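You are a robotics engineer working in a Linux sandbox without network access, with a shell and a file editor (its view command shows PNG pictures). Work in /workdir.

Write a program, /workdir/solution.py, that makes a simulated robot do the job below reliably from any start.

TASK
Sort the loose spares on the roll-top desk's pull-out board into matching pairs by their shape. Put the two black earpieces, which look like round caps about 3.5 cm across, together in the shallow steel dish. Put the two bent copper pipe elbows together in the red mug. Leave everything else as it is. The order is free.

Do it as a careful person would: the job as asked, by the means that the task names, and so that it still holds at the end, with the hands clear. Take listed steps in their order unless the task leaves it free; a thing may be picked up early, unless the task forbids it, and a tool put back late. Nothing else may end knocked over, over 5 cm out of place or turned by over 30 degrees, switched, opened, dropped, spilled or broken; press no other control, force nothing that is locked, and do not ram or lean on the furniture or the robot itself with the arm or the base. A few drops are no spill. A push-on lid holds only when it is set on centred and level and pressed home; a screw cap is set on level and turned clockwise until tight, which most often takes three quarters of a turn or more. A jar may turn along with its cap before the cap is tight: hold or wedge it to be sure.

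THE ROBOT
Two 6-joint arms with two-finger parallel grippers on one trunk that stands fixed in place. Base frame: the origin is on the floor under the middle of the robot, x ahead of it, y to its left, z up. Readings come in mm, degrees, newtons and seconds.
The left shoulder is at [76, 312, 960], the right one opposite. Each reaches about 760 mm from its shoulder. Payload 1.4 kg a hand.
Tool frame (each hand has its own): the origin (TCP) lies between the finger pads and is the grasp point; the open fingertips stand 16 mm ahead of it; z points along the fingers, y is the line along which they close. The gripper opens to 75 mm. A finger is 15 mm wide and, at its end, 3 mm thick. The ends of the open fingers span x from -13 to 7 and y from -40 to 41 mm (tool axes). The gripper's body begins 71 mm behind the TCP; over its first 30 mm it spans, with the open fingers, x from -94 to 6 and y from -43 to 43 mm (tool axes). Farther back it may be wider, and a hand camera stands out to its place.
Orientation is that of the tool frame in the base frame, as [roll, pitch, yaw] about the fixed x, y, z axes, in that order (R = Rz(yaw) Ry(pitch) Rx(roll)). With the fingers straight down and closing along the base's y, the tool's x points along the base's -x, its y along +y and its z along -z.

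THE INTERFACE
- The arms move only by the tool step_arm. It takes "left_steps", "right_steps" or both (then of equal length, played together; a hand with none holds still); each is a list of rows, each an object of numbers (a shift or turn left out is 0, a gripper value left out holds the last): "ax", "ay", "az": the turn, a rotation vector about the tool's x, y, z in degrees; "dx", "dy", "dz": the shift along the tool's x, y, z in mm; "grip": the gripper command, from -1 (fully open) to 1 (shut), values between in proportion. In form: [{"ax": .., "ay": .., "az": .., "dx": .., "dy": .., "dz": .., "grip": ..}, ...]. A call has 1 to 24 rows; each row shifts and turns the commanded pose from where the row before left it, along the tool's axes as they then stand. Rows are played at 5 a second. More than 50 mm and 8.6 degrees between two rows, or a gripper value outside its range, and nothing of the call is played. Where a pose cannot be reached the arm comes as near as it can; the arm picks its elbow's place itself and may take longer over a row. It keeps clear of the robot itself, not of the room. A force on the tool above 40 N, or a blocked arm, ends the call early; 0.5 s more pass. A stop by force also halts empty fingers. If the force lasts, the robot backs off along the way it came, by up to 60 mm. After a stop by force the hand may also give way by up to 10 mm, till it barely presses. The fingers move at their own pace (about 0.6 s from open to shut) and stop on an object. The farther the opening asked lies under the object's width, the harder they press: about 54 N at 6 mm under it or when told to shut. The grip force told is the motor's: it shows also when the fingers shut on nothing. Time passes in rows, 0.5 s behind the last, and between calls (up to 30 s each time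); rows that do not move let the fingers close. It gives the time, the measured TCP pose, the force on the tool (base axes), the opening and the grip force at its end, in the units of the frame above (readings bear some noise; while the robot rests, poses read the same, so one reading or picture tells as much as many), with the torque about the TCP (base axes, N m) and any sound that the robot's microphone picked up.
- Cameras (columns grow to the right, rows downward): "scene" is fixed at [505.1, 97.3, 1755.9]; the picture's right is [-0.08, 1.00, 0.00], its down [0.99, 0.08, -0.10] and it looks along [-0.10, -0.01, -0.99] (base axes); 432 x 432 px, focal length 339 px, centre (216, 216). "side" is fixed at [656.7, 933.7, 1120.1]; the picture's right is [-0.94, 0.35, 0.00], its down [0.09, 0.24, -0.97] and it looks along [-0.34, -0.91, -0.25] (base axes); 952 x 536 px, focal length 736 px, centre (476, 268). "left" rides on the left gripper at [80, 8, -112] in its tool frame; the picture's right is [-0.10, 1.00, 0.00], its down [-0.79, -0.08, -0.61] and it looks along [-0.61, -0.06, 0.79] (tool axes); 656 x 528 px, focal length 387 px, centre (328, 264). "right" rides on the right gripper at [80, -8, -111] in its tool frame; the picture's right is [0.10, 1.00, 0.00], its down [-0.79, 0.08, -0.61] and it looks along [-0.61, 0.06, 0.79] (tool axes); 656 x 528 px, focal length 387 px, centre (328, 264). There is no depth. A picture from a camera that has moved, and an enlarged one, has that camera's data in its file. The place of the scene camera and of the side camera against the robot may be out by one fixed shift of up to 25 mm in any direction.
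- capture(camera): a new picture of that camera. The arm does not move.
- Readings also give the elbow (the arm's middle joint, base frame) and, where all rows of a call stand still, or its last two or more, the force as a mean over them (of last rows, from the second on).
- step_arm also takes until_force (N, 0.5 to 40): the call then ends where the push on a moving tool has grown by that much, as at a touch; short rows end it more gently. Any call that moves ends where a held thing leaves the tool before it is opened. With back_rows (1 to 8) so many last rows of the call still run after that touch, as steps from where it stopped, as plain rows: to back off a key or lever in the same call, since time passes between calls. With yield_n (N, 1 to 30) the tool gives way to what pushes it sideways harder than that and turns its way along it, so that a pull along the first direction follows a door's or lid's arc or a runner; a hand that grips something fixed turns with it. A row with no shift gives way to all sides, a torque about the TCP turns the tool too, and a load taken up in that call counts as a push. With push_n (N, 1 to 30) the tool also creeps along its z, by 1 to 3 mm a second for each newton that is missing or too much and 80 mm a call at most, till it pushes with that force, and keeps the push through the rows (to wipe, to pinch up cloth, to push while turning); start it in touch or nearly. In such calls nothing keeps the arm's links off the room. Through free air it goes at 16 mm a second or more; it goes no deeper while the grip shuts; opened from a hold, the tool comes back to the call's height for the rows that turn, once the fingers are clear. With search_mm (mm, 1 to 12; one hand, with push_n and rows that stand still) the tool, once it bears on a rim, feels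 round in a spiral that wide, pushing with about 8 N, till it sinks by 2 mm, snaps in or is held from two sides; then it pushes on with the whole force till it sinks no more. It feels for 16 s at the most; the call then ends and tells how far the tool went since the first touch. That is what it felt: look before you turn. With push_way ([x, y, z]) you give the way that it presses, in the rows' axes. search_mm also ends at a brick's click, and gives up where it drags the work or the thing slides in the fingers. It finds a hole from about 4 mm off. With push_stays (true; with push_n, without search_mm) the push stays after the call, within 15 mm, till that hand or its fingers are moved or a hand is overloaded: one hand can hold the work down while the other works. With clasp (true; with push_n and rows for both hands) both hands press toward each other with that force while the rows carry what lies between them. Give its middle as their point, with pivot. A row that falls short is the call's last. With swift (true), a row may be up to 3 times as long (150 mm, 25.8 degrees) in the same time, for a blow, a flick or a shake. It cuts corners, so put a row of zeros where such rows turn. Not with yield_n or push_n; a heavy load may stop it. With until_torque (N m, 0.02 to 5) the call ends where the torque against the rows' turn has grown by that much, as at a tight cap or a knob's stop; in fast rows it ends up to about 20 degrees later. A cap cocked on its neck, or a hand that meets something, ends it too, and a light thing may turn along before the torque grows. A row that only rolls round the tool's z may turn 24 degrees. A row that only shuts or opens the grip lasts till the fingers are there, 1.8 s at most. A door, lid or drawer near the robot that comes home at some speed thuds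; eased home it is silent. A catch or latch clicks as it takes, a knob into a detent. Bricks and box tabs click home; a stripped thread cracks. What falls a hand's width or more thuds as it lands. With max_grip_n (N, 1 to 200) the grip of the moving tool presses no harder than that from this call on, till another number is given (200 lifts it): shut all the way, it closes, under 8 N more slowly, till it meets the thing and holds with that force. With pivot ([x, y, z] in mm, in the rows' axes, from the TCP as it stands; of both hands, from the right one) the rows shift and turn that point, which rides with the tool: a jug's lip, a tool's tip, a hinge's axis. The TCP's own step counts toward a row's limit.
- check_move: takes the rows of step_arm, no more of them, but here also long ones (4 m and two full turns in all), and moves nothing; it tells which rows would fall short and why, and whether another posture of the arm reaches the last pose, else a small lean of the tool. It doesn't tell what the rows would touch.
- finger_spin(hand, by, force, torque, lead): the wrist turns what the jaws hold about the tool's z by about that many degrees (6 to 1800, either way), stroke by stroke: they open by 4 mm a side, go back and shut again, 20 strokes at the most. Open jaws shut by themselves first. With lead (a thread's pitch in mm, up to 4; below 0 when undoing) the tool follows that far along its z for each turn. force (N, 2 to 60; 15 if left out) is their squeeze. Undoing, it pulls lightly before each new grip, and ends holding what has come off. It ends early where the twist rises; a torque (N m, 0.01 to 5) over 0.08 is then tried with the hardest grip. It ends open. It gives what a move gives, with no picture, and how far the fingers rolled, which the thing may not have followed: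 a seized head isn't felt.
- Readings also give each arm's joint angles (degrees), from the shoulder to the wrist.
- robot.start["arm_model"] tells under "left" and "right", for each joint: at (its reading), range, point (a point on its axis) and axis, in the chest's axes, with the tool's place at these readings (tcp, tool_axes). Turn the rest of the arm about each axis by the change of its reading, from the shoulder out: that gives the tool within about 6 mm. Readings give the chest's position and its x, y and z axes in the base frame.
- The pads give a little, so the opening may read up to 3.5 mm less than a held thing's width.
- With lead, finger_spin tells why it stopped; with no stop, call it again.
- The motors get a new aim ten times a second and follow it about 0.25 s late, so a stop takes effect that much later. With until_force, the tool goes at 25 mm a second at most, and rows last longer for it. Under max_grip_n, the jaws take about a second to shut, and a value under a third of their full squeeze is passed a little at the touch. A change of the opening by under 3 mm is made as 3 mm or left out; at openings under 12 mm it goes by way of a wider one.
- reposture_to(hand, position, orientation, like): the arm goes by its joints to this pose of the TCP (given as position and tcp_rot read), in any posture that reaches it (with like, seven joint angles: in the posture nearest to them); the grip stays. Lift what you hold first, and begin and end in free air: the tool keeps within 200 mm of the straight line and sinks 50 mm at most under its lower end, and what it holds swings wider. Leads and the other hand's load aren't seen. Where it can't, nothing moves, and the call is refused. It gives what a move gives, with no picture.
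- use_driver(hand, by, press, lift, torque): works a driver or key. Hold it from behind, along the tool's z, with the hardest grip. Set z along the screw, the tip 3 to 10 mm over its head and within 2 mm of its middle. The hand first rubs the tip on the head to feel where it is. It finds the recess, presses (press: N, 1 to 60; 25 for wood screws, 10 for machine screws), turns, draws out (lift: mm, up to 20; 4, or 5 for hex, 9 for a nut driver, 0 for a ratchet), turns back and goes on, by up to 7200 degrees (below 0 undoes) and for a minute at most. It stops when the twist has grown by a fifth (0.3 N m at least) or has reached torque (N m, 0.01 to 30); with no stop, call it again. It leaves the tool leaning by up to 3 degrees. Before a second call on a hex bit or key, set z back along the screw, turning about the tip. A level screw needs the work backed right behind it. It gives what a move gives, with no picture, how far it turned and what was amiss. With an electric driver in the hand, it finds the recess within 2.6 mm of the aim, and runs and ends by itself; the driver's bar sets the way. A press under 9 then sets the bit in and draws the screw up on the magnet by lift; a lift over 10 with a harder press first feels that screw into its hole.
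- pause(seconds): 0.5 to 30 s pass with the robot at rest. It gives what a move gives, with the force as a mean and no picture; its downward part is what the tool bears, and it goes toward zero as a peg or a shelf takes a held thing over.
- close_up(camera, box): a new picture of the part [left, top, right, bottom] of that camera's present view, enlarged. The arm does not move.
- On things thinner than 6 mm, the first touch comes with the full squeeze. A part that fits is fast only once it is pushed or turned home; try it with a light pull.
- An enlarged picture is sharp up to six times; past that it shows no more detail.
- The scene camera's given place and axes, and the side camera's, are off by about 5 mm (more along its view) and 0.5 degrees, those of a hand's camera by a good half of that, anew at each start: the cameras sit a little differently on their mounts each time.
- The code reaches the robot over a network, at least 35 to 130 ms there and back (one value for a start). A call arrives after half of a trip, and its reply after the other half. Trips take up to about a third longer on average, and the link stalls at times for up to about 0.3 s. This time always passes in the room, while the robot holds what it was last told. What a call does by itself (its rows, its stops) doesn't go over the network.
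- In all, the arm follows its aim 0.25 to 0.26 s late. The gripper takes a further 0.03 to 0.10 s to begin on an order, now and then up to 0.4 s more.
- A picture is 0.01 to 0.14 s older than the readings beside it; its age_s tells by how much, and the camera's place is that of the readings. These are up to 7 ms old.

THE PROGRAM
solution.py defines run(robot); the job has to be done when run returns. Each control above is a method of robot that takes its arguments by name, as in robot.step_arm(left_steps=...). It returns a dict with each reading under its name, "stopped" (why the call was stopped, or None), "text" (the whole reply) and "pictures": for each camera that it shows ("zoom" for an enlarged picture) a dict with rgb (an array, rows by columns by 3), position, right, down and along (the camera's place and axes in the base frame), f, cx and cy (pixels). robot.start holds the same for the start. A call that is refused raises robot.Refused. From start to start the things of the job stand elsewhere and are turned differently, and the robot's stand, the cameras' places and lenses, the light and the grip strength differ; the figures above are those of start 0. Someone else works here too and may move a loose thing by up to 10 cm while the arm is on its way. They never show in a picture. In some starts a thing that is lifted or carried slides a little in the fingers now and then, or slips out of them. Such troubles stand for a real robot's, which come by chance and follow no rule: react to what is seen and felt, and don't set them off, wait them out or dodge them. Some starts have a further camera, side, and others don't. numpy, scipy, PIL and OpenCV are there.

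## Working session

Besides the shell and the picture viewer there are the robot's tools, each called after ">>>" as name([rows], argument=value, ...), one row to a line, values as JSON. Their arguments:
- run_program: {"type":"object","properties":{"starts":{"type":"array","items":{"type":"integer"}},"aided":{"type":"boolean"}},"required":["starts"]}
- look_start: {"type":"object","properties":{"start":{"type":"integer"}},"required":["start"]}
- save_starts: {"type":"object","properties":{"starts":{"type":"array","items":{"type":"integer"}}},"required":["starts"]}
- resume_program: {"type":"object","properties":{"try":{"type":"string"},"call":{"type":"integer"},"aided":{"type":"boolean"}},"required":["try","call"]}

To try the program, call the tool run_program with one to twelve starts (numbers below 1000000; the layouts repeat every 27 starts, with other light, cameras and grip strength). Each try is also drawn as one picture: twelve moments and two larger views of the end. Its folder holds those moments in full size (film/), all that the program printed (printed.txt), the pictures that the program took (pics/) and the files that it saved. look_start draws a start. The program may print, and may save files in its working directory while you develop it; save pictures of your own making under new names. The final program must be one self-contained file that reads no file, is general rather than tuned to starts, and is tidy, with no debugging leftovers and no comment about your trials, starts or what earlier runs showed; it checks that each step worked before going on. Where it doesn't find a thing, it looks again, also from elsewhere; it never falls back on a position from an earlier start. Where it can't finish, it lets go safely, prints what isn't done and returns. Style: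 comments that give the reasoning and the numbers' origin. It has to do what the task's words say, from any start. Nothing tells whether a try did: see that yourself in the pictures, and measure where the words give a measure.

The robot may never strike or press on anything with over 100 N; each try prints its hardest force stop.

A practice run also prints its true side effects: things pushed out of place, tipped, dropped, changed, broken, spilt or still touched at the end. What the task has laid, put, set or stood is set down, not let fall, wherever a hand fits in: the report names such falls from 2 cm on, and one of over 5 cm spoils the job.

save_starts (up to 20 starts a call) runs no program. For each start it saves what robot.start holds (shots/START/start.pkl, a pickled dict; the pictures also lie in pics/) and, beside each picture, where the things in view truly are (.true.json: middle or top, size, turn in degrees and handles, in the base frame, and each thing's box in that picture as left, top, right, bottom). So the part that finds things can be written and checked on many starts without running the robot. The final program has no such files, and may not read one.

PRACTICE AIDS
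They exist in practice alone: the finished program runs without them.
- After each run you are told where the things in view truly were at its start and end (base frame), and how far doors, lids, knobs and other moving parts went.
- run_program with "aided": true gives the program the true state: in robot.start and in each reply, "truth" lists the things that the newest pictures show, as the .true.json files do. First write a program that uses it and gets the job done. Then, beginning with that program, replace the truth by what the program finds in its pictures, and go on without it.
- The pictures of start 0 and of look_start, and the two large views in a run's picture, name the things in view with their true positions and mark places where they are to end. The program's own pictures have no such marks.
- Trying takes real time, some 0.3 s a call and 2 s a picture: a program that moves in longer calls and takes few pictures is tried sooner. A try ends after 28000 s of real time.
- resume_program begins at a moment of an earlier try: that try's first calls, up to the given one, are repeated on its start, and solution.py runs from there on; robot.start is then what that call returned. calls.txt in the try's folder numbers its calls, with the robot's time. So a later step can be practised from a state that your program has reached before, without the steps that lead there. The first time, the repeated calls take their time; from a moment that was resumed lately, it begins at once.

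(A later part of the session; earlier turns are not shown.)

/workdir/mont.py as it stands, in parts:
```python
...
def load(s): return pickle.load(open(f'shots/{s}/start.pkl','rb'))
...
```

View /workdir/v/a.png

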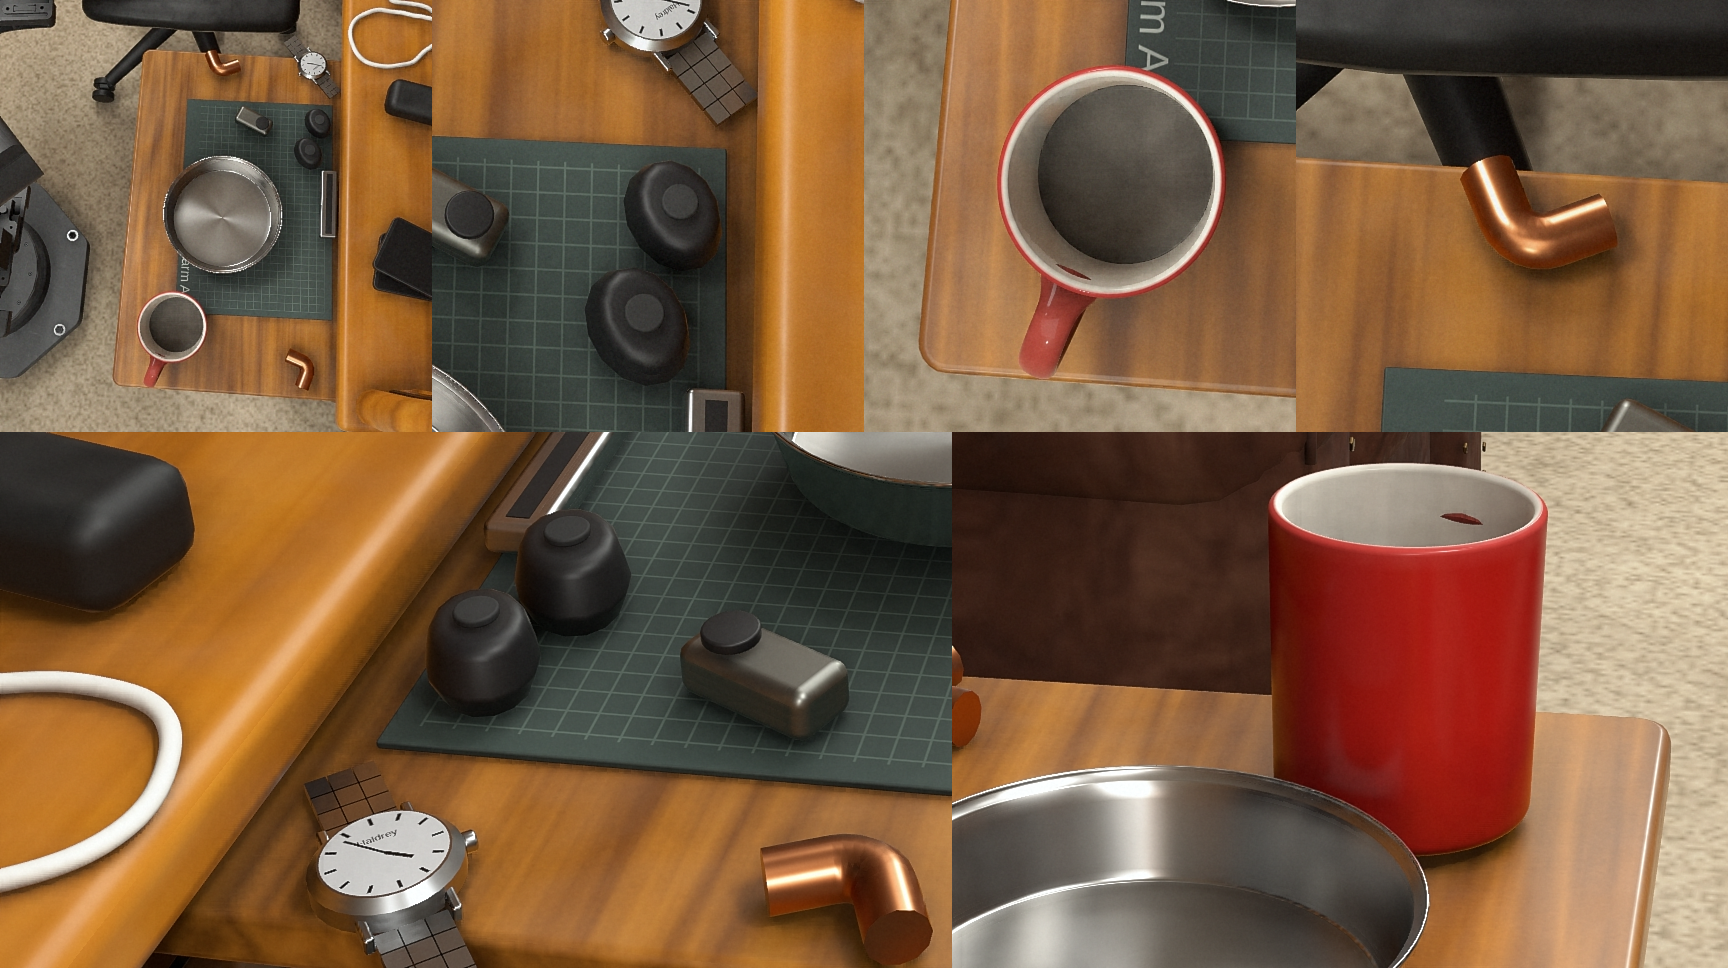

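```bash
cd /workdir; cat > explib.py <<'E'
import numpy as np, pickle
from scipy.spatial.transform import Rotation as Rot
np.set_printoptions(precision=1,suppress=True,linewidth=200)
def proj(p,P):
    d=np.array(P,float)-p['position']
    z=d@p['along']
    return np.array([p['cx']+p['f']*(d@p['right'])/z,p['cy']+p['f']*(d@p['down'])/z]),z
def pose(r,h): return np.array(r[h+'_position'],float),Rot.from_euler('xyz',r[h+'_tcp_rot'],degrees=True).as_matrix()
def down(yaw,pitch=0):
    return (Rot.from_euler('z',yaw,degrees=True)*Rot.from_euler('y',-pitch,degrees=True)).as_matrix()@np.diag([-1.,1,-1])
def rows(p0,R0,p1,R1,step=30,turn=7,grip=None):
    rv=Rot.from_matrix(R0.T@R1).as_rotvec(degrees=True)
    n=int(max(1,np.ceil(np.linalg.norm(p1-p0)/step),np.ceil(np.linalg.norm(rv)/turn)))
    out=[];R=R0
    for i in range(n):
        d=R.T@(p1-p0)/n
        row=dict(dx=d[0],dy=d[1],dz=d[2],ax=rv[0]/n,ay=rv[1]/n,az=rv[2]/n)
        if grip is not None: row['grip']=grip
        out.append({k:float(v) for k,v in row.items()})
        R=R@Rot.from_rotvec(rv/n,degrees=True).as_matrix()
    return out
class Arm:
    def __init__(s,robot,h):
        s.robot=robot;s.h=h;s.r=robot.start; s.p,s.R=pose(s.r,h); s.cp,s.cR=s.p.copy(),s.R.copy()
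    def step(s,rs,**kw):
        for i in range(0,len(rs),24):
            s.r=s.robot.step_arm(**{s.h+'_steps':rs[i:i+24]},**kw)
        s.p,s.R=pose(s.r,s.h)
        return s.r
    def go(s,p,R,**kw):
        p=np.array(p,float)
        s.step(rows(s.cp,s.cR,p,R,**kw)); s.cp,s.cR=p,R
        s.say()
    def say(s):
        print(s.h,'t',s.r['t'],'cmd',s.cp,'err',s.p-s.cp,'rot',Rot.from_matrix(s.R@s.cR.T).as_rotvec(degrees=True),'F',s.r[s.h+'_force'],'w',s.r[s.h+'_width'],'q',s.r[s.h+'_joint angles'],s.r['stopped'],list(s.r.get('pictures',{})))
def zoom(robot,cam,P,half):
    p=robot.start['pictures'][cam]
    H,W=p['rgb'].shape[:2]
    uv,z=proj(p,P); h=half*p['f']/z
    b=[int(max(0,uv[0]-h)),int(max(0,uv[1]-h)),int(min(W,uv[0]+h)),int(min(H,uv[1]+h))]
    return robot.close_up(camera=cam,box=b)['pictures']['zoom']
E
cat explib.py > solution.py; cat >> solution.py <<'E'
def run(robot):
    a=Arm(robot,'left')
    r=robot.check_move(left_steps=[{'dx':-380,'dy':-20,'dz':260}]); print(r)
    a.go([480,200,1000],down(0))
    a.go([520,200,860],down(0))
    print(a.r['text'])
    for i in range(3): a.go([520,200,860],down(0))
    zoom(robot,'side',[550,200,920],110)
    robot.capture(camera='left')
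    a.go([520,200,860],down(0),grip=0.52); a.go([520,200,860],down(0))
    zoom(robot,'side',[550,200,920],110)
    robot.capture(camera='left')
    a.go([520,200,860],down(-80))
    zoom(robot,'side',[520,200,920],110)
    robot.capture(camera='left')
    a.go([520,200,860],down(-80),grip=-1); a.go([520,200,860],down(-80))
    zoom(robot,'side',[520,200,920],110)
    robot.capture(camera='left')
    for d in [1,1,1,2,2,5,-1,-1,-2,-2,-5]:
        a.go(a.cp+[d,0,0],a.cR)
    for d in [1,1,1,2,2,5,-1,-1,-2,-2,-5]:
        a.go(a.cp+[0,0,d],a.cR)
E
```

```text
(no output)
```

>>> run_program(starts=[2], aided=true)

```text
start 2: the program ran to its end; ended at 31 s after 41 calls; force stops 0; side effects: none; picture: runs/004_start2/film.png
truly, at the start (base frame, mm): earpiece middle [647.0, 170.0, 750.0], turned -150.0 degrees; steel parts dish middle [525.0, 32.0, 759.0], turned 180.0 degrees; earpiece middle [635.0, 127.0, 751.0], turned -150.0 degrees; copper elbow middle [513.0, 251.0, 744.0], turned -66.0 degrees; mug middle [469.0, -126.0, 783.0], turned -110.0 degrees; copper elbow middle [632.0, -151.0, 744.0], turned 71.0 degrees; case opener middle [560.0, 167.0, 747.0], turned 155.0 degrees; work mat middle [570.0, 55.0, 736.0], turned -179.0 degrees
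truly, at the end (base frame, mm): earpiece middle [647.0, 170.0, 750.0], turned -150.0 degrees; steel parts dish middle [525.0, 32.0, 759.0], turned 180.0 degrees; earpiece middle [635.0, 127.0, 751.0], turned -150.0 degrees; copper elbow middle [513.0, 251.0, 744.0], turned -66.0 degrees; mug middle [469.0, -126.0, 783.0], turned -110.0 degrees; copper elbow middle [632.0, -151.0, 744.0], turned 71.0 degrees; case opener middle [560.0, 167.0, 747.0], turned 155.0 degrees; work mat middle [570.0, 55.0, 736.0], turned -179.0 degrees; wristwatch middle [638.0, 256.0, 741.0], turned -140.0 degrees; roll-top desk right writing board middle [638.0, 42.0, 725.0], slid to 300.0 (shut 0.0, open 320.0); link tool middle [663.0, 60.0, 744.0], turned 180.0 degrees; tool case middle [783.0, 185.0, 798.0], turned 168.0 degrees; charging puck middle [740.0, 399.0, 783.0], turned 180.0 degrees; phone middle [790.0, -22.0, 793.0], turned -114.0 degrees; phone middle [790.0, -25.0, 784.0], turned -98.0 degrees
truly, parts that move: roll-top desk right writing board slides from 0 (shut) to 320 (open) mm: 300 at the start, 300 to 300 on the way, 300 at the end
rr [-98.9  -5.4  10.3] rot [-0.  -0.4  0. ] F [-2.0, 0.2, 0.1] w 74.6 q [21.4, 33.1, 0.0, 87.0, 59.5, 90.1, -58.5] None []
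left t 20.2 cmd [530. 200. 860.] err [-98.   -5.4  10.3] rot [-0.  -0.4  0. ] F [0.0, -0.3, -0.1] w 74.6 q [21.5, 33.0, 0.0, 87.0, 59.5, 90.1, -58.5] None []
left t 21.0 cmd [528. 200. 860.] err [-97.3  -5.7   9.2] rot [ 0.1 -0.3 -0.1] F [1.4, -0.1, 1.0] w 74.6 q [21.5, 33.0, 0.0, 87.3, 59.5, 90.1, -58.5] None []
left t 21.8 cmd [526. 200. 860.] err [-99.   -4.3   6.2] rot [ 0.2  0.3 -0.1] F [4.5, -2.9, 0.5] w 74.6 q [21.6, 32.9, 0.0, 88.2, 59.3, 90.1, -58.5] None []
left t 22.6 cmd [521. 200. 860.] err [-99.   -3.3   3.6] rot [ 0.5  0.8 -0.2] F [5.3, -1.9, -1.1] w 74.6 q [21.7, 32.5, 0.0, 89.5, 58.9, 90.1, -58.5] None []
left t 23.4 cmd [521. 200. 861.] err [-99.   -3.2   2.7] rot [ 0.5  0.8 -0.2] F [3.8, -0.7, 1.0] w 74.6 q [21.7, 32.5, 0.0, 89.5, 58.9, 90.1, -58.5] None []
left t 24.1 cmd [521. 200. 862.] err [-98.8  -3.1   2.6] rot [ 0.4  0.8 -0.2] F [3.0, -1.1, -0.7] w 74.6 q [21.7, 32.4, 0.0, 89.5, 58.9, 90.1, -58.5] None []
left t 24.9 cmd [521. 200. 863.] err [-98.8  -3.1   1.6] rot [ 0.4  0.8 -0.2] F [2.1, -0.4, -1.4] w 74.6 q [21.7, 32.4, 0.0, 89.5, 58.9, 90.1, -58.5] None []
left t 25.7 cmd [521. 200. 865.] err [-99.5  -2.9   1.1] rot [ 0.5  0.8 -0.2] F [0.9, -0.2, -2.2] w 74.6 q [21.7, 32.2, 0.0, 89.5, 59.2, 90.1, -58.5] None []
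left t 26.5 cmd [521. 200. 867.] err [-100.4   -2.9    0.9] rot [ 0.5  0.9 -0.1] F [-0.1, 0.5, -3.5] w 74.6 q [21.7, 32.0, 0.0, 89.3, 59.7, 90.1, -58.4] None []
left t 27.3 cmd [521. 200. 872.] err [-100.3   -2.8    0.7] rot [ 0.5  0.9 -0.1] F [-2.3, 1.2, -2.4] w 74.6 q [21.7, 31.7, 0.0, 88.7, 60.6, 90.1, -58.4] None []
left t 28.1 cmd [521. 200. 871.] err [-100.2   -3.     1.7] rot [ 0.5  0.9 -0.1] F [0.1, 0.4, -2.8] w 74.6 q [21.7, 31.7, 0.0, 88.7, 60.6, 90.1, -58.4] None []
left t 28.9 cmd [521. 200. 870.] err [-100.2   -3.     2.7] rot [ 0.5  0.9 -0.1] F [1.2, 1.1, -1.8] w 74.6 q [21.7, 31.7, 0.0, 88.7, 60.6, 90.1, -58.4] None []
left t 29.7 cmd [521. 200. 868.] err [-99.7  -2.8   4.6] rot [ 0.4  0.7 -0.1] F [-0.1, -0.2, -0.4] w 74.6 q [21.7, 31.7, 0.0, 88.7, 60.4, 90.1, -58.4] None []
left t 30.5 cmd [521. 200. 866.] err [-98.3  -3.7   6.4] rot [ 0.2  0.3 -0.1] F [3.7, -1.3, -0.2] w 74.6 q [21.7, 31.6, 0.0, 88.8, 60.0, 90.1, -58.4] None []
left t 31.3 cmd [521. 200. 861.] err [-98.2  -3.7   7.9] rot [ 0.2  0.  -0.1] F [2.3, -0.4, 1.2] w 74.6 q [21.7, 31.6, 0.0, 89.5, 58.9, 90.1, -58.4] None []
```

```bash
cd /workdir; head -c 5000 runs/004_start2/printed.txt; ls runs/004_start2/pics
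```

```text
{'stopped': None, 'text': 'left hand would fall short: row 1 (row 1: joint 4 at its end (1 is at the shoulder); short by 162.0 mm and 0.0 degrees; no clear posture reaches the last pose from here)', 'left hand would fall short': 'row 1 (row 1: joint 4 at its end (1 is at the shoulder); short by 162.0 mm and 0.0 degrees; no clear posture reaches the last pose from here)', 'truth': [{'name': 'earpiece', 'centre': [647.0, 170.0, 750.0], 'size': [34.0, 44.0, 24.0], 'yaw': -150.0, 'tilt': 0, 'foot_top_z': [738.0, 762.0]}, {'name': 'steel parts dish', 'centre': [525.0, 32.0, 759.0], 'size': [150.0, 146.0, 42.0], 'yaw': 180.0, 'tilt': 0, 'foot_top_z': [738.0, 780.0]}, {'name': 'earpiece', 'centre': [635.0, 127.0, 751.0], 'size': [36.0, 46.0, 25.0], 'yaw': -150.0, 'tilt': 0, 'foot_top_z': [738.0, 763.0]}, {'name': 'copper elbow', 'centre': [513.0, 251.0, 744.0], 'size': [39.0, 39.0, 18.0], 'yaw': -66.0, 'tilt': 0, 'foot_top_z': [735.0, 753.0]}, {'name': 'mug', 'centre': [469.0, -126.0, 783.0], 'size': [116.0, 78.0, 95.0], 'yaw': -110.0, 'tilt': 4, 'foot_top_z': [732.0, 835.0], 'handles': [[451.0, -177.0, 788.0]]}, {'name': 'copper elbow', 'centre': [632.0, -151.0, 744.0], 'size': [39.0, 39.0, 18.0], 'yaw': 71.0, 'tilt': 0, 'foot_top_z': [735.0, 753.0]}, {'name': 'case opener', 'centre': [560.0, 167.0, 747.0], 'size': [50.0, 24.0, 18.0], 'yaw': 155.0, 'tilt': 0, 'foot_top_z': [738.0, 756.0]}, {'name': 'work mat', 'centre': [570.0, 55.0, 736.0], 'size': [200.0, 290.0, 3.0], 'yaw': -179.0, 'tilt': 0, 'foot_top_z': [735.0, 738.0]}], 'pictures': {}}
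left t 1.5 cmd [ 480.  200. 1000.] err [-102.1   -5.1   10.2] rot [ 0.3 -0.2  0.2] F [-5.3, 2.7, -3.2] w 75.0 q [16.3, 24.4, 0.0, 67.9, 87.6, 90.3, 16.5] None []
left t 3.1 cmd [520. 200. 860.] err [-98.4  -5.8  13.2] rot [ 0.1 -0.8  0.2] F [0.1, -0.3, 2.7] w 75.0 q [14.7, 35.0, 0.0, 82.9, 61.3, 90.3, 14.9] None []
t: 3.1
left_position: [421.6, 194.2, 873.2]
left_tcp_rot: [179.9, 0.8, -179.8]
left_force: [0.1, -0.3, 2.7]
left_torque: [0.04, 0.08, 0.03]
left_width: 75.0
left_finger_force: 0.1
left_joint angles: [14.7, 35.0, 0.0, 82.9, 61.3, 90.3, 14.9]
left_elbow: [226.2, 255.9, 1175.8]
right_position: [262.8, -69.2, 1021.6]
right_tcp_rot: [179.3, -0.1, -180.0]
right_force: [0.2, 0.3, 0.3]
right_torque: [-0.01, -0.02, 0.01]
right_width: 75.0
right_finger_force: 0.1
right_joint angles: [42.8, 15.1, 0.0, 78.0, 86.6, 89.4, 42.7]
right_elbow: [124.9, -239.9, 1215.0]
left joints allow a turn about the tool's z of: [140.0, -100.0]
chest position: [-0.2, -0.1, 960.0]
chest axes: [[1.0, 0.0, 0.0], [0.0, 1.0, 0.0], [0.0, 0.0, 1.0]]
left t 3.9 cmd [520. 200. 860.] err [-98.4  -5.8  13.3] rot [ 0.1 -0.8  0.2] F [-0.5, -0.8, 2.0] w 75.0 q [14.7, 35.0, 0.0, 82.9, 61.3, 90.3, 14.9] None []
left t 4.7 cmd [520. 200. 860.] err [-98.4  -5.7  13.2] rot [ 0.1 -0.8  0.2] F [0.5, -0.8, 2.5] w 75.0 q [14.7, 35.0, 0.0, 82.9, 61.3, 90.3, 14.9] None []
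left t 5.5 cmd [520. 200. 860.] err [-98.4  -5.7  13.2] rot [ 0.1 -0.8  0.2] F [0.2, 0.6, 1.3] w 75.0 q [14.7, 35.0, 0.0, 82.9, 61.3, 90.3, 14.9] None []
left t 6.9 cmd [520. 200. 860.] err [-98.2  -5.4  11.6] rot [ 0.2 -0.7  0.2] F [-0.6, -0.5, 1.1] w 18.3 q [14.7, 35.3, 0.0, 83.0, 61.1, 90.3, 14.9] None []
left t 7.7 cmd [520. 200. 860.] err [-98.2  -5.4  11.6] rot [ 0.2 -0.7  0.2] F [-0.2, -0.5, 1.0] w 18.3 q [14.7, 35.3, 0.0, 83.0, 61.1, 90.3, 14.9] None []
left t 10.9 cmd [520. 200. 860.] err [-98.5  -1.7   4.9] rot [0.5 0.8 0.5] F [4.1, -1.0, -0.7] w 18.3 q [21.5, 32.3, 0.0, 89.7, 58.9, 90.1, -58.0] None []
left t 12.8 cmd [520. 200. 860.] err [-99.4  -3.    5.1] rot [0.3 0.6 0.1] F [2.3, 0.0, -0.9] w 74.6 q [21.7, 31.8, 0.0, 90.2, 58.5, 90.1, -58.2] None []
left t 13.6 cmd [520. 200. 860.] err [-99.4  -3.    5.1] rot [0.3 0.6 0.1] F [1.1, -0.1, -0.6] w 74.6 q [21.7, 31.8, 0.0, 90.2, 58.5, 90.1, -58.2] None []
left t 14.6 cmd [521. 200. 860.] err [-100.4   -3.1    5.2] rot [0.3 0.6 0.1] F [-0.9, 1.0, -0.7] w 74.6 q [21.7, 31.8, 0.0, 90.2, 58.6, 90.1, -58.2] None []
left t 15.4 cmd [522. 200. 860.] err [-100.7   -3.4    5.6] rot [0.3 0.5 0.1] F [-1.2, 0.8, -1.4] w 74.6 q [21.7, 31.9, 0.0, 90.0, 58.6, 90.1, -58.2] None []
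left t 16.2 cmd [523. 200. 860.] err [-101.    -3.5    6.1] rot [0.3 0.2 0.1] F [-2.9, 2.1, -1.4] w 74.6 q [21.7, 31.9, 0.0, 89.9, 58.6, 90.1, -58.2] None []
left t 17.0 cmd [525. 200. 860.] err [-100.2   -3.7    8.2] rot [ 0.1 -0.1 -0. ] F [-7.6, 3.3, -1.3] w 74.6 q [21.6, 31.9, 0.0, 89.3, 58.7, 90.1, -58.4] None []
left t 17.8 cmd [527. 200. 860.] err [-99.3  -4.4  10.4] rot [-0.  -0.4  0.1] F [-4.6, 1.5, 0.4] w 74.6 q [21.5, 32.1, 0.0, 88.5, 59.0, 90.1, -58.4] None []
left t 18.6 cmd [532. 200. 860.] err [-99.9  -5.5  10.3] rot [-0.  -0.4  0. ] F [-4.3, 1.2, -0.4] w 74.6 q [21.5, 33.1, 0.0, 87.0, 59.6, 90.1, -58.5] None []
left t 19.4 cmd [531. 200. 860.] err [-98.9  -5.4  10.3] rot [-0.  -0.4  0. ] F [-2.0, 0.2, 0.1] w 74.6 q [21.4, 33.1, 0.0, 87.0, 59.5, 90.1, -58.5] None []
left t 20.2 cmd [530. 200. 860.] err [-98.   -5.4  000_left.json
000_left.png
000_right.json
000_right.png
000_scene.json
000_scene.png
000_side.json
000_side.png
008_zoom.json
008_zoom.png
009_left.json
009_left.png
012_zoom.json
012_zoom.png
013_left.json
013_left.png
016_zoom.json
016_zoom.png
017_left.json
017_left.png
020_zoom.json
020_zoom.png
021_left.json
021_left.png
```

```bash
cd /workdir; python3 -c "
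import cv2,glob,numpy as np
f=sorted(glob.glob('runs/004_start2/pics/*zoom*.png'))
I=[cv2.imread(x) for x in f]
cv2.imwrite('v/a.png',np.vstack([np.hstack(I[:2]),np.hstack(I[2:])]))
f=sorted(glob.glob('runs/004_start2/pics/*left*.png'))[1:]
I=[cv2.imread(x) for x in f]
cv2.imwrite('v/b.png',np.vstack([np.hstack(I[:2]),np.hstack(I[2:])]))
"
```

```text
(no output)
```

View /workdir/v/a.png

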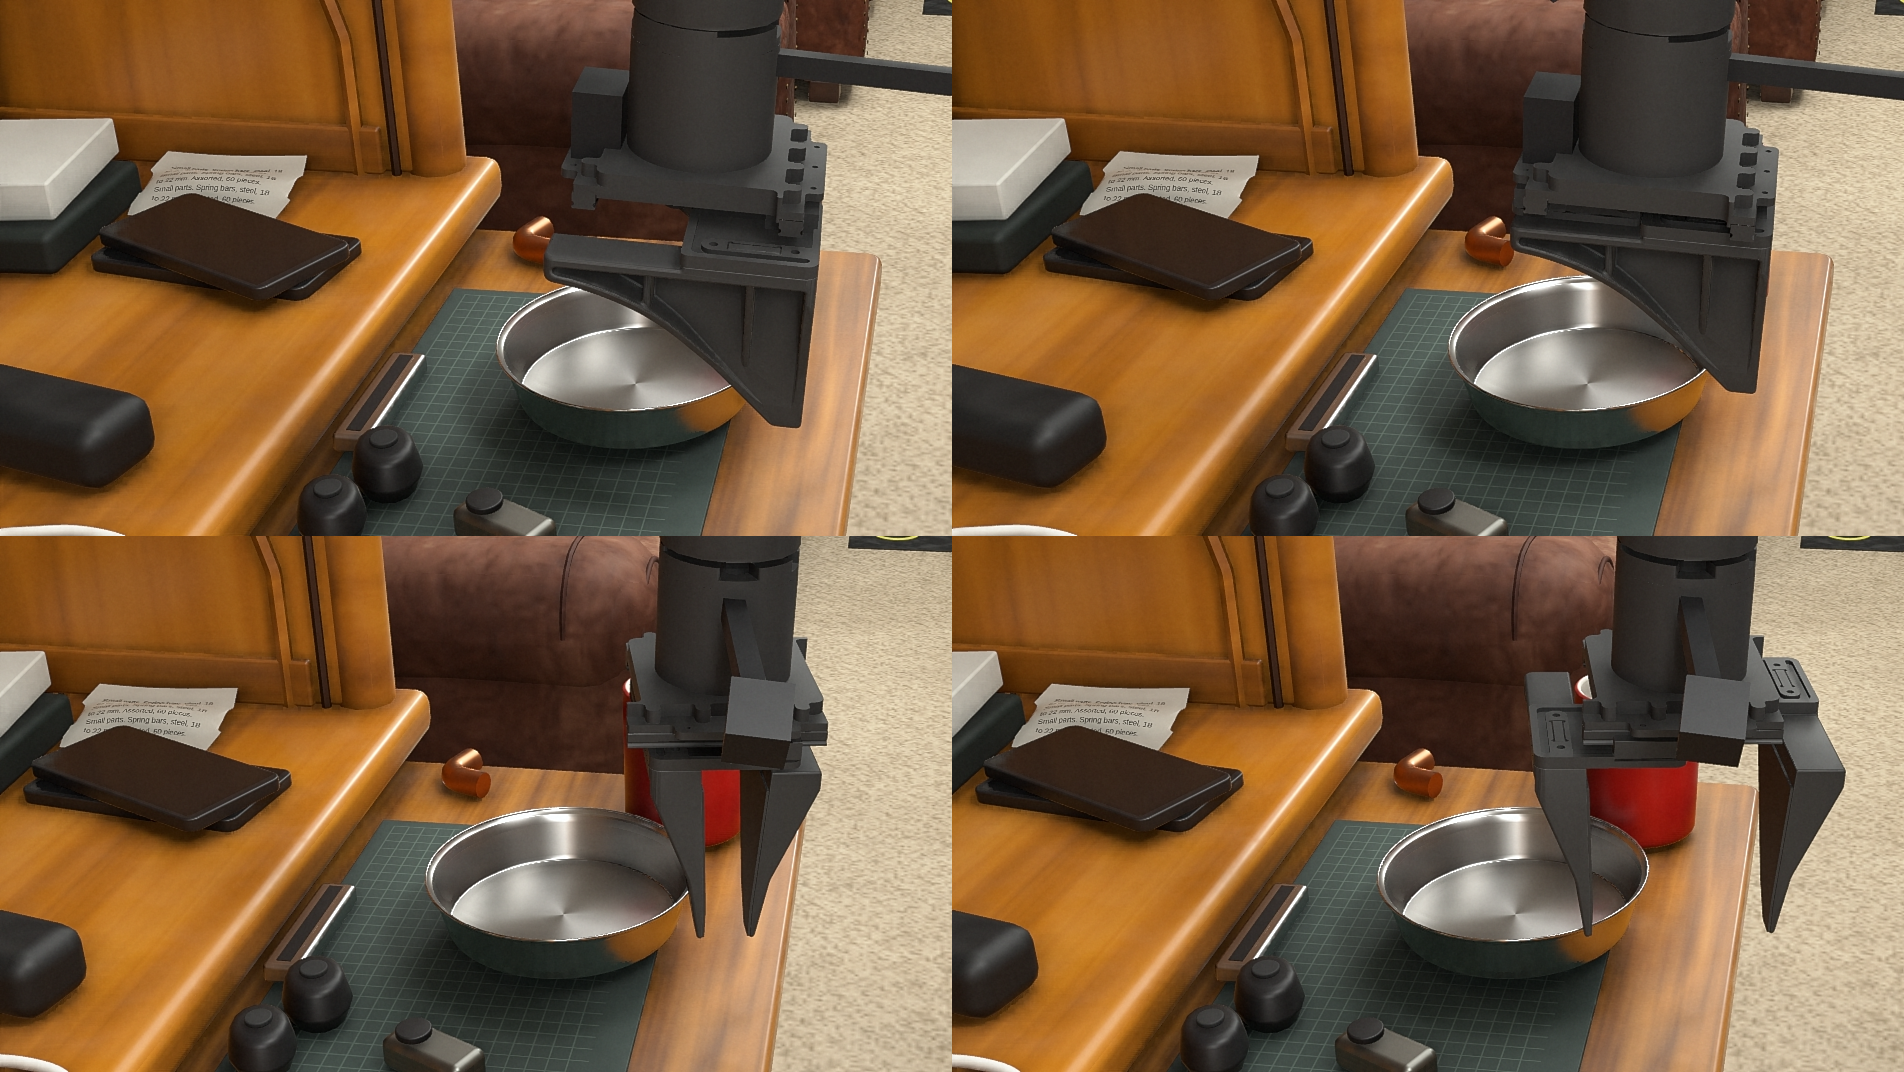

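View /workdir/v/b.png

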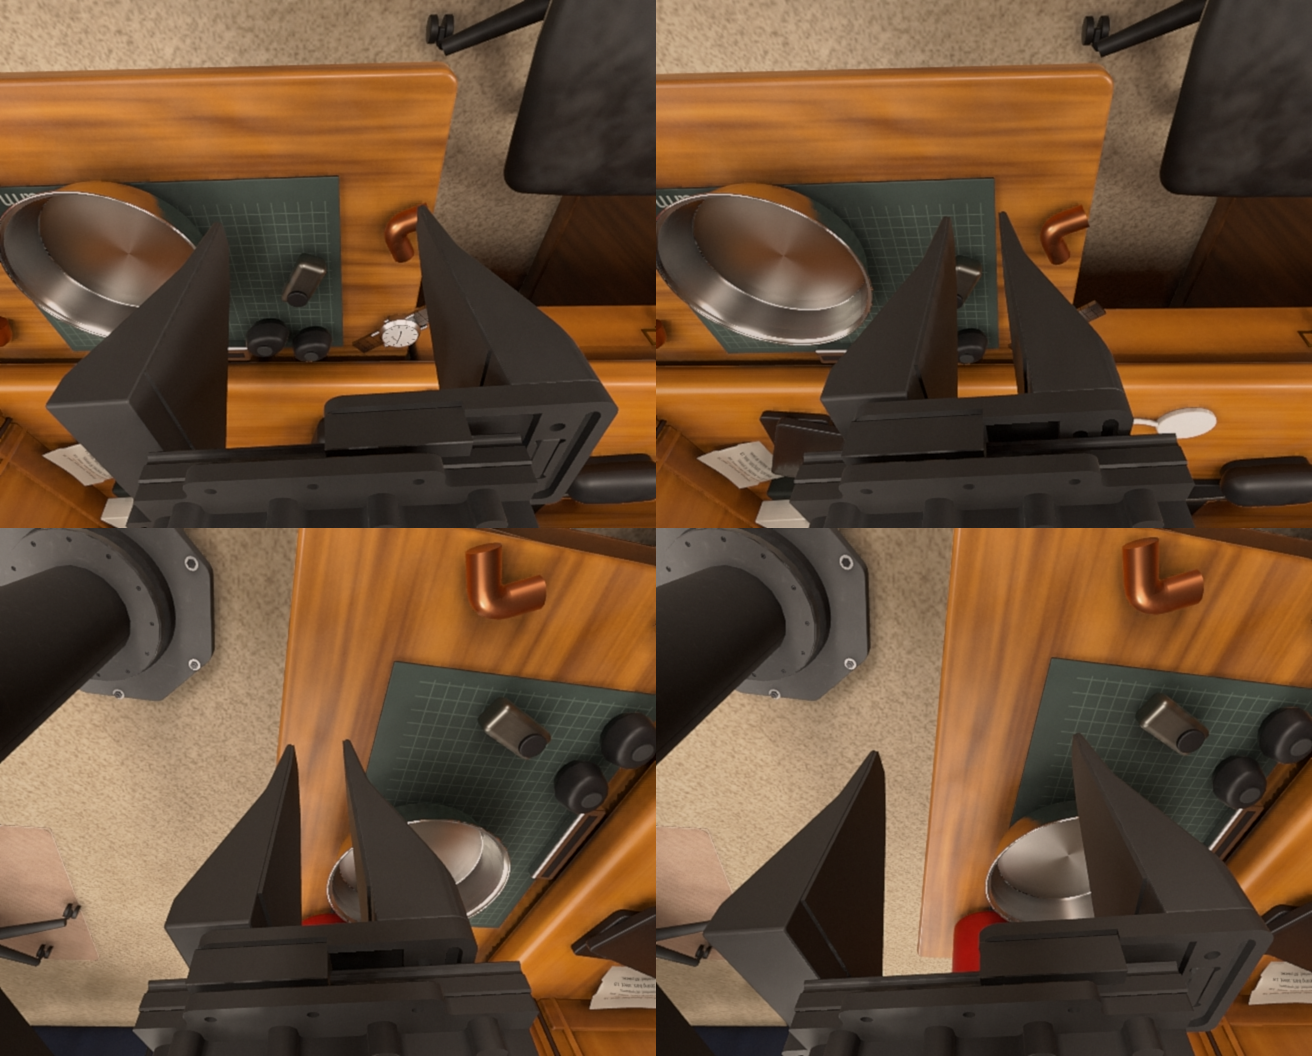

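```bash
cd /workdir; cat > tools.py <<'E'
import json,cv2,numpy as np,pickle,glob
from scipy.spatial.transform import Rotation as Rot
np.set_printoptions(precision=1,suppress=True,linewidth=200)
def loadpic(path):
    path=path.rsplit('.',1)[0] if path.endswith('.png') else path
    p=json.load(open(path+'.json'))
    for k in('position','right','down','along'): p[k]=np.array(p[k],float)
    p['rgb']=cv2.imread(path+'.png')[:,:,::-1].copy()
    return p
def ray(p,uv):
    uv=np.asarray(uv,float)
    return p['along']+((uv[...,0:1]-p['cx'])*p['right']+(uv[...,1:2]-p['cy'])*p['down'])/p['f']
def proj(p,P):
    d=np.array(P,float)-p['position']; z=d@p['along']
    return np.stack([p['cx']+p['f']*(d@p['right'])/z,p['cy']+p['f']*(d@p['down'])/z],-1)
def onplane(p,uv,P0,n):
    d=ray(p,uv); t=((np.array(P0)-p['position'])@n)/(d@n)
    return p['position']+d*t[...,None]
def start(s): return pickle.load(open(f'shots/{s}/start.pkl','rb'))
def truth(s):
    T={}
    for f in glob.glob(f'shots/{s}/pics/*.true.json'):
        for t in json.load(open(f))['things']: T[(t['name'],tuple(t['centre']))]=t
    o={}
    for k in sorted(T): o.setdefault(k[0],[]).append(T[k])
    return o
def save(name,im): cv2.imwrite('v/'+name+'.png',np.ascontiguousarray(im[:,:,::-1]) if im.ndim==3 else im)
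def tile(ims,n):
    h=max(i.shape[0] for i in ims);w=max(i.shape[1] for i in ims)
    out=np.zeros((h*((len(ims)+n-1)//n),w*n,3),np.uint8)
    for k,i in enumerate(ims):
        if i.ndim==2: i=np.dstack([i]*3)
        out[k//n*h:k//n*h+i.shape[0],k%n*w:k%n*w+i.shape[1]]=i
    return out
E
python3 -c "
from tools import *
def rect(p,P0,ex,ey,x0,x1,y0,y1,s=5):
    X,Y=np.meshgrid(np.arange(x0,x1,1/s),np.arange(y0,y1,1/s))
    uv=proj(p,P0+X[...,None]*ex+Y[...,None]*ey).astype(np.float32)
    im=cv2.remap(p['rgb'],uv[...,0],uv[...,1],cv2.INTER_LINEAR)
    im=(255*(im/255.)**0.6).astype(np.uint8)
    for x in range(x0,x1,10):
        cv2.line(im,((x-x0)*s,0),((x-x0)*s,im.shape[0]),(0,255,0) if x==0 else (0,120,200),1); cv2.putText(im,str(x),((x-x0)*s,12),0,0.4,(255,255,0))
    for y in range(y0,y1,10):
        cv2.line(im,(0,(y-y0)*s),(im.shape[1],(y-y0)*s),(0,255,0) if y==0 else (0,120,200),1); cv2.putText(im,str(y),(0,(y-y0)*s),0,0.4,(255,255,0))
    return im
p=loadpic('runs/004_start2/pics/008_zoom')
R=Rot.from_euler('xyz',[179.9,0.8,-179.8],degrees=True).as_matrix();P=np.array([421.6,194.2,873.2])
a=rect(p,P+R[:,1]*39,R[:,0],R[:,2],-120,40,-140,40)
p=loadpic('runs/004_start2/pics/020_zoom')
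R=Rot.from_euler('z',-80,degrees=True).as_matrix()@np.diag([-1,1,-1.]);P=np.array([420.6,197,865])
b=rect(p,P+R[:,0]*7,R[:,1],R[:,2],-80,80,-140,40)
save('a',np.hstack([a,b]))
"
```

```text
(no output)
```

View /workdir/v/a.png

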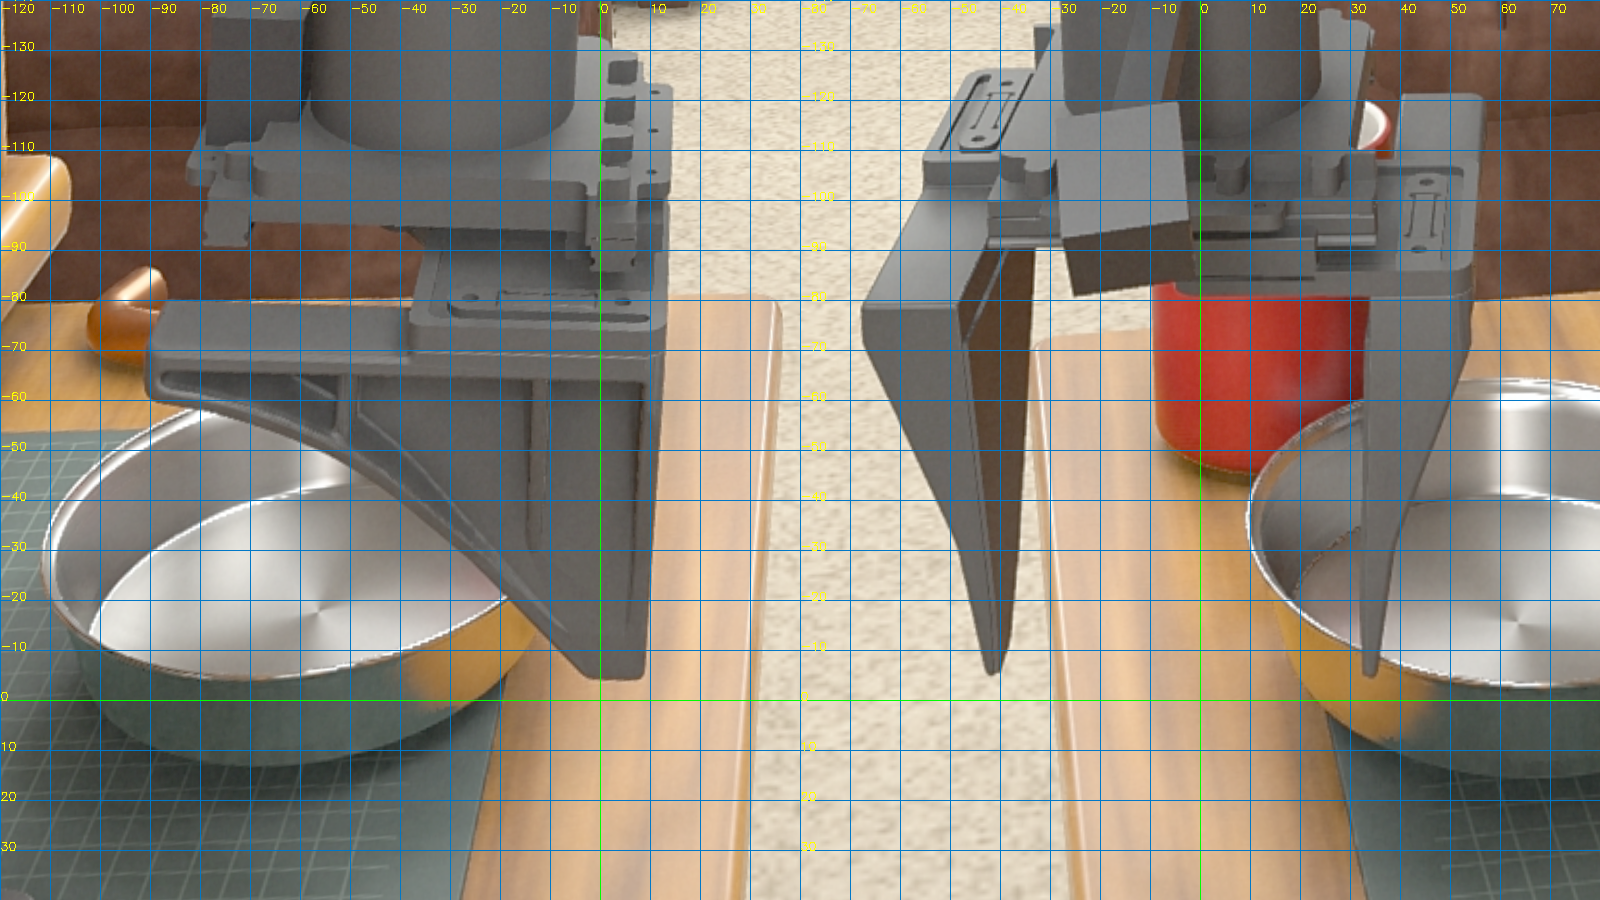

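```bash
cd /workdir; cat > kin.py <<'E'
import numpy as np
from scipy.spatial.transform import Rotation as Rot
SIDE={'left':1,'right':-1}
LO=np.array([-148,-88,2,-88,2,-118.]);HI=np.array([173,118,175,88,178,118.])
FLIP=np.diag([-1.,1,-1])
def rot(axis,deg):
    a=np.radians(np.asarray(deg,float)); c,s=np.cos(a),np.sin(a)
    R=np.zeros(a.shape+(3,3)); i,j=(axis+1)%3,(axis+2)%3
    R[...,axis,axis]=1;R[...,i,i]=c;R[...,j,j]=c;R[...,i,j]=-s;R[...,j,i]=s
    return R
L1,L2,L3,L4=20.,264.,np.array([-60.,0,245]),73.8
TOOL=np.array([44.,0,166.5])
def fk(hand,q):
    s=SIDE[hand];q=np.asarray(q,float)
    A=rot(2,-s*q[...,0]);B=A@rot(1,q[...,1]);C=B@rot(1,q[...,2]);D=C@rot(1,q[...,3])
    R=D@rot(1,-180.)@rot(0,s*(q[...,4]-90))@rot(2,s*q[...,5])@FLIP
    p=np.array([60,300.*s,960])+A[...,0]*L1+B[...,2]*L2+C@L3+D[...,2]*L4+R@TOOL
    return p,R
def ik(hand,p,R):
    s=SIDE[hand]
    W=p-R@TOOL-np.array([60,300.*s,960])
    a=np.degrees(np.arctan2(W[...,1],W[...,0]))
    M=rot(2,-a)@R@FLIP
    # M = Ry(t) Rx(b) Rz(r)
    t=np.degrees(np.arctan2(M[...,0,2],M[...,2,2])); b=np.degrees(np.arcsin(np.clip(-M[...,1,2],-1,1))); r=np.degrees(np.arctan2(M[...,1,0],M[...,1,1]))
    T=np.radians(t+180)
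    x=np.hypot(W[...,0],W[...,1])-L1-L4*np.sin(T); z=W[...,2]-L4*np.cos(T)
    l3=np.linalg.norm(L3); off=np.degrees(np.arctan2(-L3[0],L3[2]))
    c=(x*x+z*z-L2**2-l3**2)/(2*L2*l3)
    e=np.arccos(np.where(np.abs(c)<=1,c,np.nan))
    q2=np.degrees(np.arctan2(x,z)-np.arctan2(l3*np.sin(e),L2+l3*np.cos(e)))
    q3=np.degrees(e)+off
    return np.stack([-s*a,q2,q3,t+180-q2-q3,90+s*b,s*r],-1)
def q6(r,h): return np.delete(np.array(r[h+'_joint angles'],float),2)
E
python3 -c "
from tools import *;from kin import *
np.set_printoptions(precision=2)
for s in [0,2,9,30]:
  d=start(s)
  for h in SIDE:
    m=d['arm_model'][h];q=np.delete(m['at'],2);p,R=fk(h,q)
    R2=Rot.from_euler('xyz',d[h+'_tcp_rot'],degrees=True).as_matrix()
    print(h,q,p-np.array(m['tcp'])-[0,0,960],p-d[h+'_position'],Rot.from_matrix(R@R2.T).as_rotvec(degrees=True),ik(h,p,R)-q)
print(fk('left',[21.7,31.6,89.5,58.9,90.1,-58.4])[0],[521-98.2,200-3.7,861+7.9])
"
```

```text
left [-37.42   5.09  89.94  84.77  90.25 -37.34] [0.02 0.01 0.04] [0.32 0.01 0.04] [ 0.02 -0.01 -0.02] [ 0. -0. -0.  0.  0.  0.]
right [40.29  9.47 84.71 85.52 90.09 40.14] [ 0.04  0.06 -0.03] [ 0.14  0.06 -0.03] [ 0.02  0.01 -0.05] [ 0.  0.  0.  0.  0. -0.]
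left [23.26  2.99 92.31 85.49 90.32 23.25] [-0.03  0.01  0.04] [0.07 0.31 0.04] [ 0.01 -0.   -0.01] [ 0.  0. -0.  0.  0.  0.]
right [42.78 15.08 77.97 86.61 89.42 42.74] [ 0.   -0.06  0.01] [ 0.2  -0.06  0.01] [-0.04  0.04  0.04] [ 0.  0. -0.  0.  0. -0.]
left [24.63  5.19 89.74 84.91 90.27 24.63] [-0.   -0.03  0.05] [-0.   -0.03  0.25] [-0.02  0.04 -0.  ] [ 0.  0. -0.  0.  0.  0.]
right [ 0.31 26.78 93.24 59.8  90.36 -0.3 ] [-0.04  0.05 -0.07] [-0.24  0.05 -0.07] [0.04 0.02 0.01] [-0.  0. -0.  0.  0. -0.]
left [-33.43   4.91  90.7   84.12  90.65 -33.22] [ 0.04 -0.04  0.01] [ 0.34 -0.14 -0.09] [-0.01  0.03  0.01] [ 0. -0. -0.  0.  0.  0.]
right [40.08  9.14 85.12 85.47 90.16 39.98] [ 0.01 -0.05  0.05] [ 0.01 -0.05  0.15] [-0.05 -0.01 -0.  ] [ 0.  0.  0. -0.  0.  0.]
[423.37 196.05 869.45] [422.8, 196.3, 868.9]
```

```bash
cd /workdir; cat > explib.py <<'E'
import pickle
np.set_printoptions(precision=1,suppress=True,linewidth=200)
def proj(p,P):
    d=np.array(P,float)-p['position']; z=d@p['along']
    return np.stack([p['cx']+p['f']*(d@p['right'])/z,p['cy']+p['f']*(d@p['down'])/z],-1)
def pose(r,h): return np.array(r[h+'_position'],float),Rot.from_euler('xyz',r[h+'_tcp_rot'],degrees=True).as_matrix()
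def down(yaw,pitch=0,roll=0):
    return rot(2,yaw)@rot(1,-pitch)@rot(2,roll)@FLIP
def ok(q,m=3): return bool(np.all(q>LO+m)&np.all(q<HI-m)&(q[2]>24))
def row(p0,R0,p1,R1):
    rv=Rot.from_matrix(R0.T@R1).as_rotvec(degrees=True); d=R0.T@(p1-p0)
    return dict(zip(('dx','dy','dz','ax','ay','az'),map(float,[*d,*rv])))
LOG=[]
class Arm:
    def __init__(s,robot,h):
        s.robot=robot;s.h=h;s.r=robot.start; s.p,s.R=pose(s.r,h); s.cp,s.cR=s.p.copy(),s.R.copy()
    def step(s,rs,**kw):
        for i in range(0,len(rs),24):
            s.r=s.robot.step_arm(**{s.h+'_steps':rs[i:i+24]},**kw)
            if s.r['stopped']: print('STOP',s.r['stopped']); break
        s.p,s.R=pose(s.r,s.h)
        LOG.append(dict(kind='move',hand=s.h,cp=s.cp,cR=s.cR,r={k:v for k,v in s.r.items() if k!='pictures'}))
        return s.r
    def through(s,poses,**kw):
        rs=[]
        for p,R in poses:
            rs.append(row(s.cp,s.cR,p,R)); s.cp,s.cR=p,R
        return s.step(rs,**kw)
    def joint(s,q,step=30,turn=6):
        q0=ik(s.h,s.cp,s.cR); n=1
        while True:
            P,R=fk(s.h,q0+(q-q0)*np.linspace(0,1,n+1)[:,None])
            if np.linalg.norm(np.diff(P,axis=0),axis=1).max()<step and np.degrees(Rot.from_matrix(R[1:]@R[:-1].transpose(0,2,1)).magnitude().max())<turn: break
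            n+=1
        return s.through(list(zip(P[1:],R[1:])))
    def line(s,p,R=None,step=20,turn=6,**kw):
        p=np.array(p,float); R=s.cR if R is None else R
        rv=Rot.from_matrix(R@s.cR.T).as_rotvec()
        n=int(max(1,np.ceil(np.linalg.norm(p-s.cp)/step),np.ceil(np.degrees(np.linalg.norm(rv))/turn)))
        return s.through([(s.cp+(p-s.cp)*t,Rot.from_rotvec(rv*t).as_matrix()@s.cR) for t in np.linspace(0,1,n+1)[1:]],**kw)
    def settle(s,p,R,n=3):
        for i in range(n):
            s.line(s.cp+(np.array(p)-s.p)*0.9,Rot.from_rotvec(Rot.from_matrix(R@s.R.T).as_rotvec()*0.7).as_matrix()@s.cR)
    def grip(s,w,**kw): return s.step([{'grip':float(1-2*w/75)}],**kw)
    def park(s): s.joint(ik(s.h,np.array([230,330*SIDE[s.h],1020.]),down(0)))
    def snap(s,cam=None):
        cam=cam or s.h
        r=s.robot.capture(camera=cam)
        LOG.append(dict(kind='pic',cam=cam,hand=s.h,pic=r['pictures'][cam],r={k:v for k,v in s.r.items() if k!='pictures'}))
    def say(s,t=''):
        print(t,s.h,'t',s.r['t'],'p',s.p,'err',s.p-s.cp,'F',s.r[s.h+'_force'],'w',s.r[s.h+'_width'],s.r[s.h+'_finger_force'],s.r['stopped'])
def zoom(robot,cam,P,half):
    p=robot.start['pictures'][cam]
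    H,W=p['rgb'].shape[:2]
    uv=proj(p,P); h=half*p['f']/((np.array(P)-p['position'])@p['along'])
    b=[int(max(0,uv[0]-h)),int(max(0,uv[1]-h)),int(min(W,uv[0]+h)),int(min(H,uv[1]+h))]
    q=robot.close_up(camera=cam,box=b)['pictures']['zoom']
    LOG.append(dict(kind='zoom',cam=cam,pic=q))
    return q
def things(r):
    T={}
    for t in r['truth']: T.setdefault(t['name'],[]).append(t)
    return T
E
cat kin.py explib.py > solution.py; cat >> solution.py <<'E'
def run(robot):
    T=things(robot.start); D=np.array(T['steel parts dish'][0]['centre'])
    rng=np.random.default_rng(int(robot.start['pictures']['scene']['f']*10))
    A={h:Arm(robot,h) for h in SIDE}
    for h in A:
        LOG.append(dict(kind='pic',cam=h,hand=h,pic=robot.start['pictures'][h],r={k:v for k,v in robot.start.items() if k!='pictures'}))
        A[h].park()
    A['left'].snap('scene')
    for dx in (-35,100):
        for dy in(-150,10,170): zoom(robot,'scene',D+[dx,dy,-24],110)
    for h,a in A.items():
        n=0
        while n<16:
            p=D+[rng.uniform(-80,130),SIDE[h]*rng.uniform(-100,220),0]; p[2]=rng.uniform(870,900) if p[1]<D[1]-50 else rng.uniform(830,870)
            az=np.degrees(np.arctan2(p[1]-300*SIDE[h],p[0]-60))
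            R=down(az+rng.uniform(-20,20),rng.uniform(-5,45),rng.uniform(-100,100))
            q=ik(h,p,R)
            if not ok(q): continue
            q0=ik(h,a.cp,a.cR)
            P,RR=fk(h,q0+(q-q0)*np.linspace(0,1,20)[:,None])
            pts=P[:,None]+np.einsum('nij,kj->nki',RR,np.array([[0,40,16],[0,-40,16],[90,0,-100],[-95,50,-45],[-95,-50,-45.]]))
            lim=np.where(pts[...,1]<D[1]-50,855,812)
            if (pts[...,2]<lim).any() or ((pts[...,0]>D[0]+150)&(pts[...,1]<D[1]-150)).any(): continue
            a.joint(q); a.grip(rng.choice([30,55,75])); a.snap(); a.say(); n+=1
        a.line(a.cp+[0,0,0]); a.park()
    pickle.dump(LOG,open('log.pkl','wb'))
E
```

```text
(no output)
```

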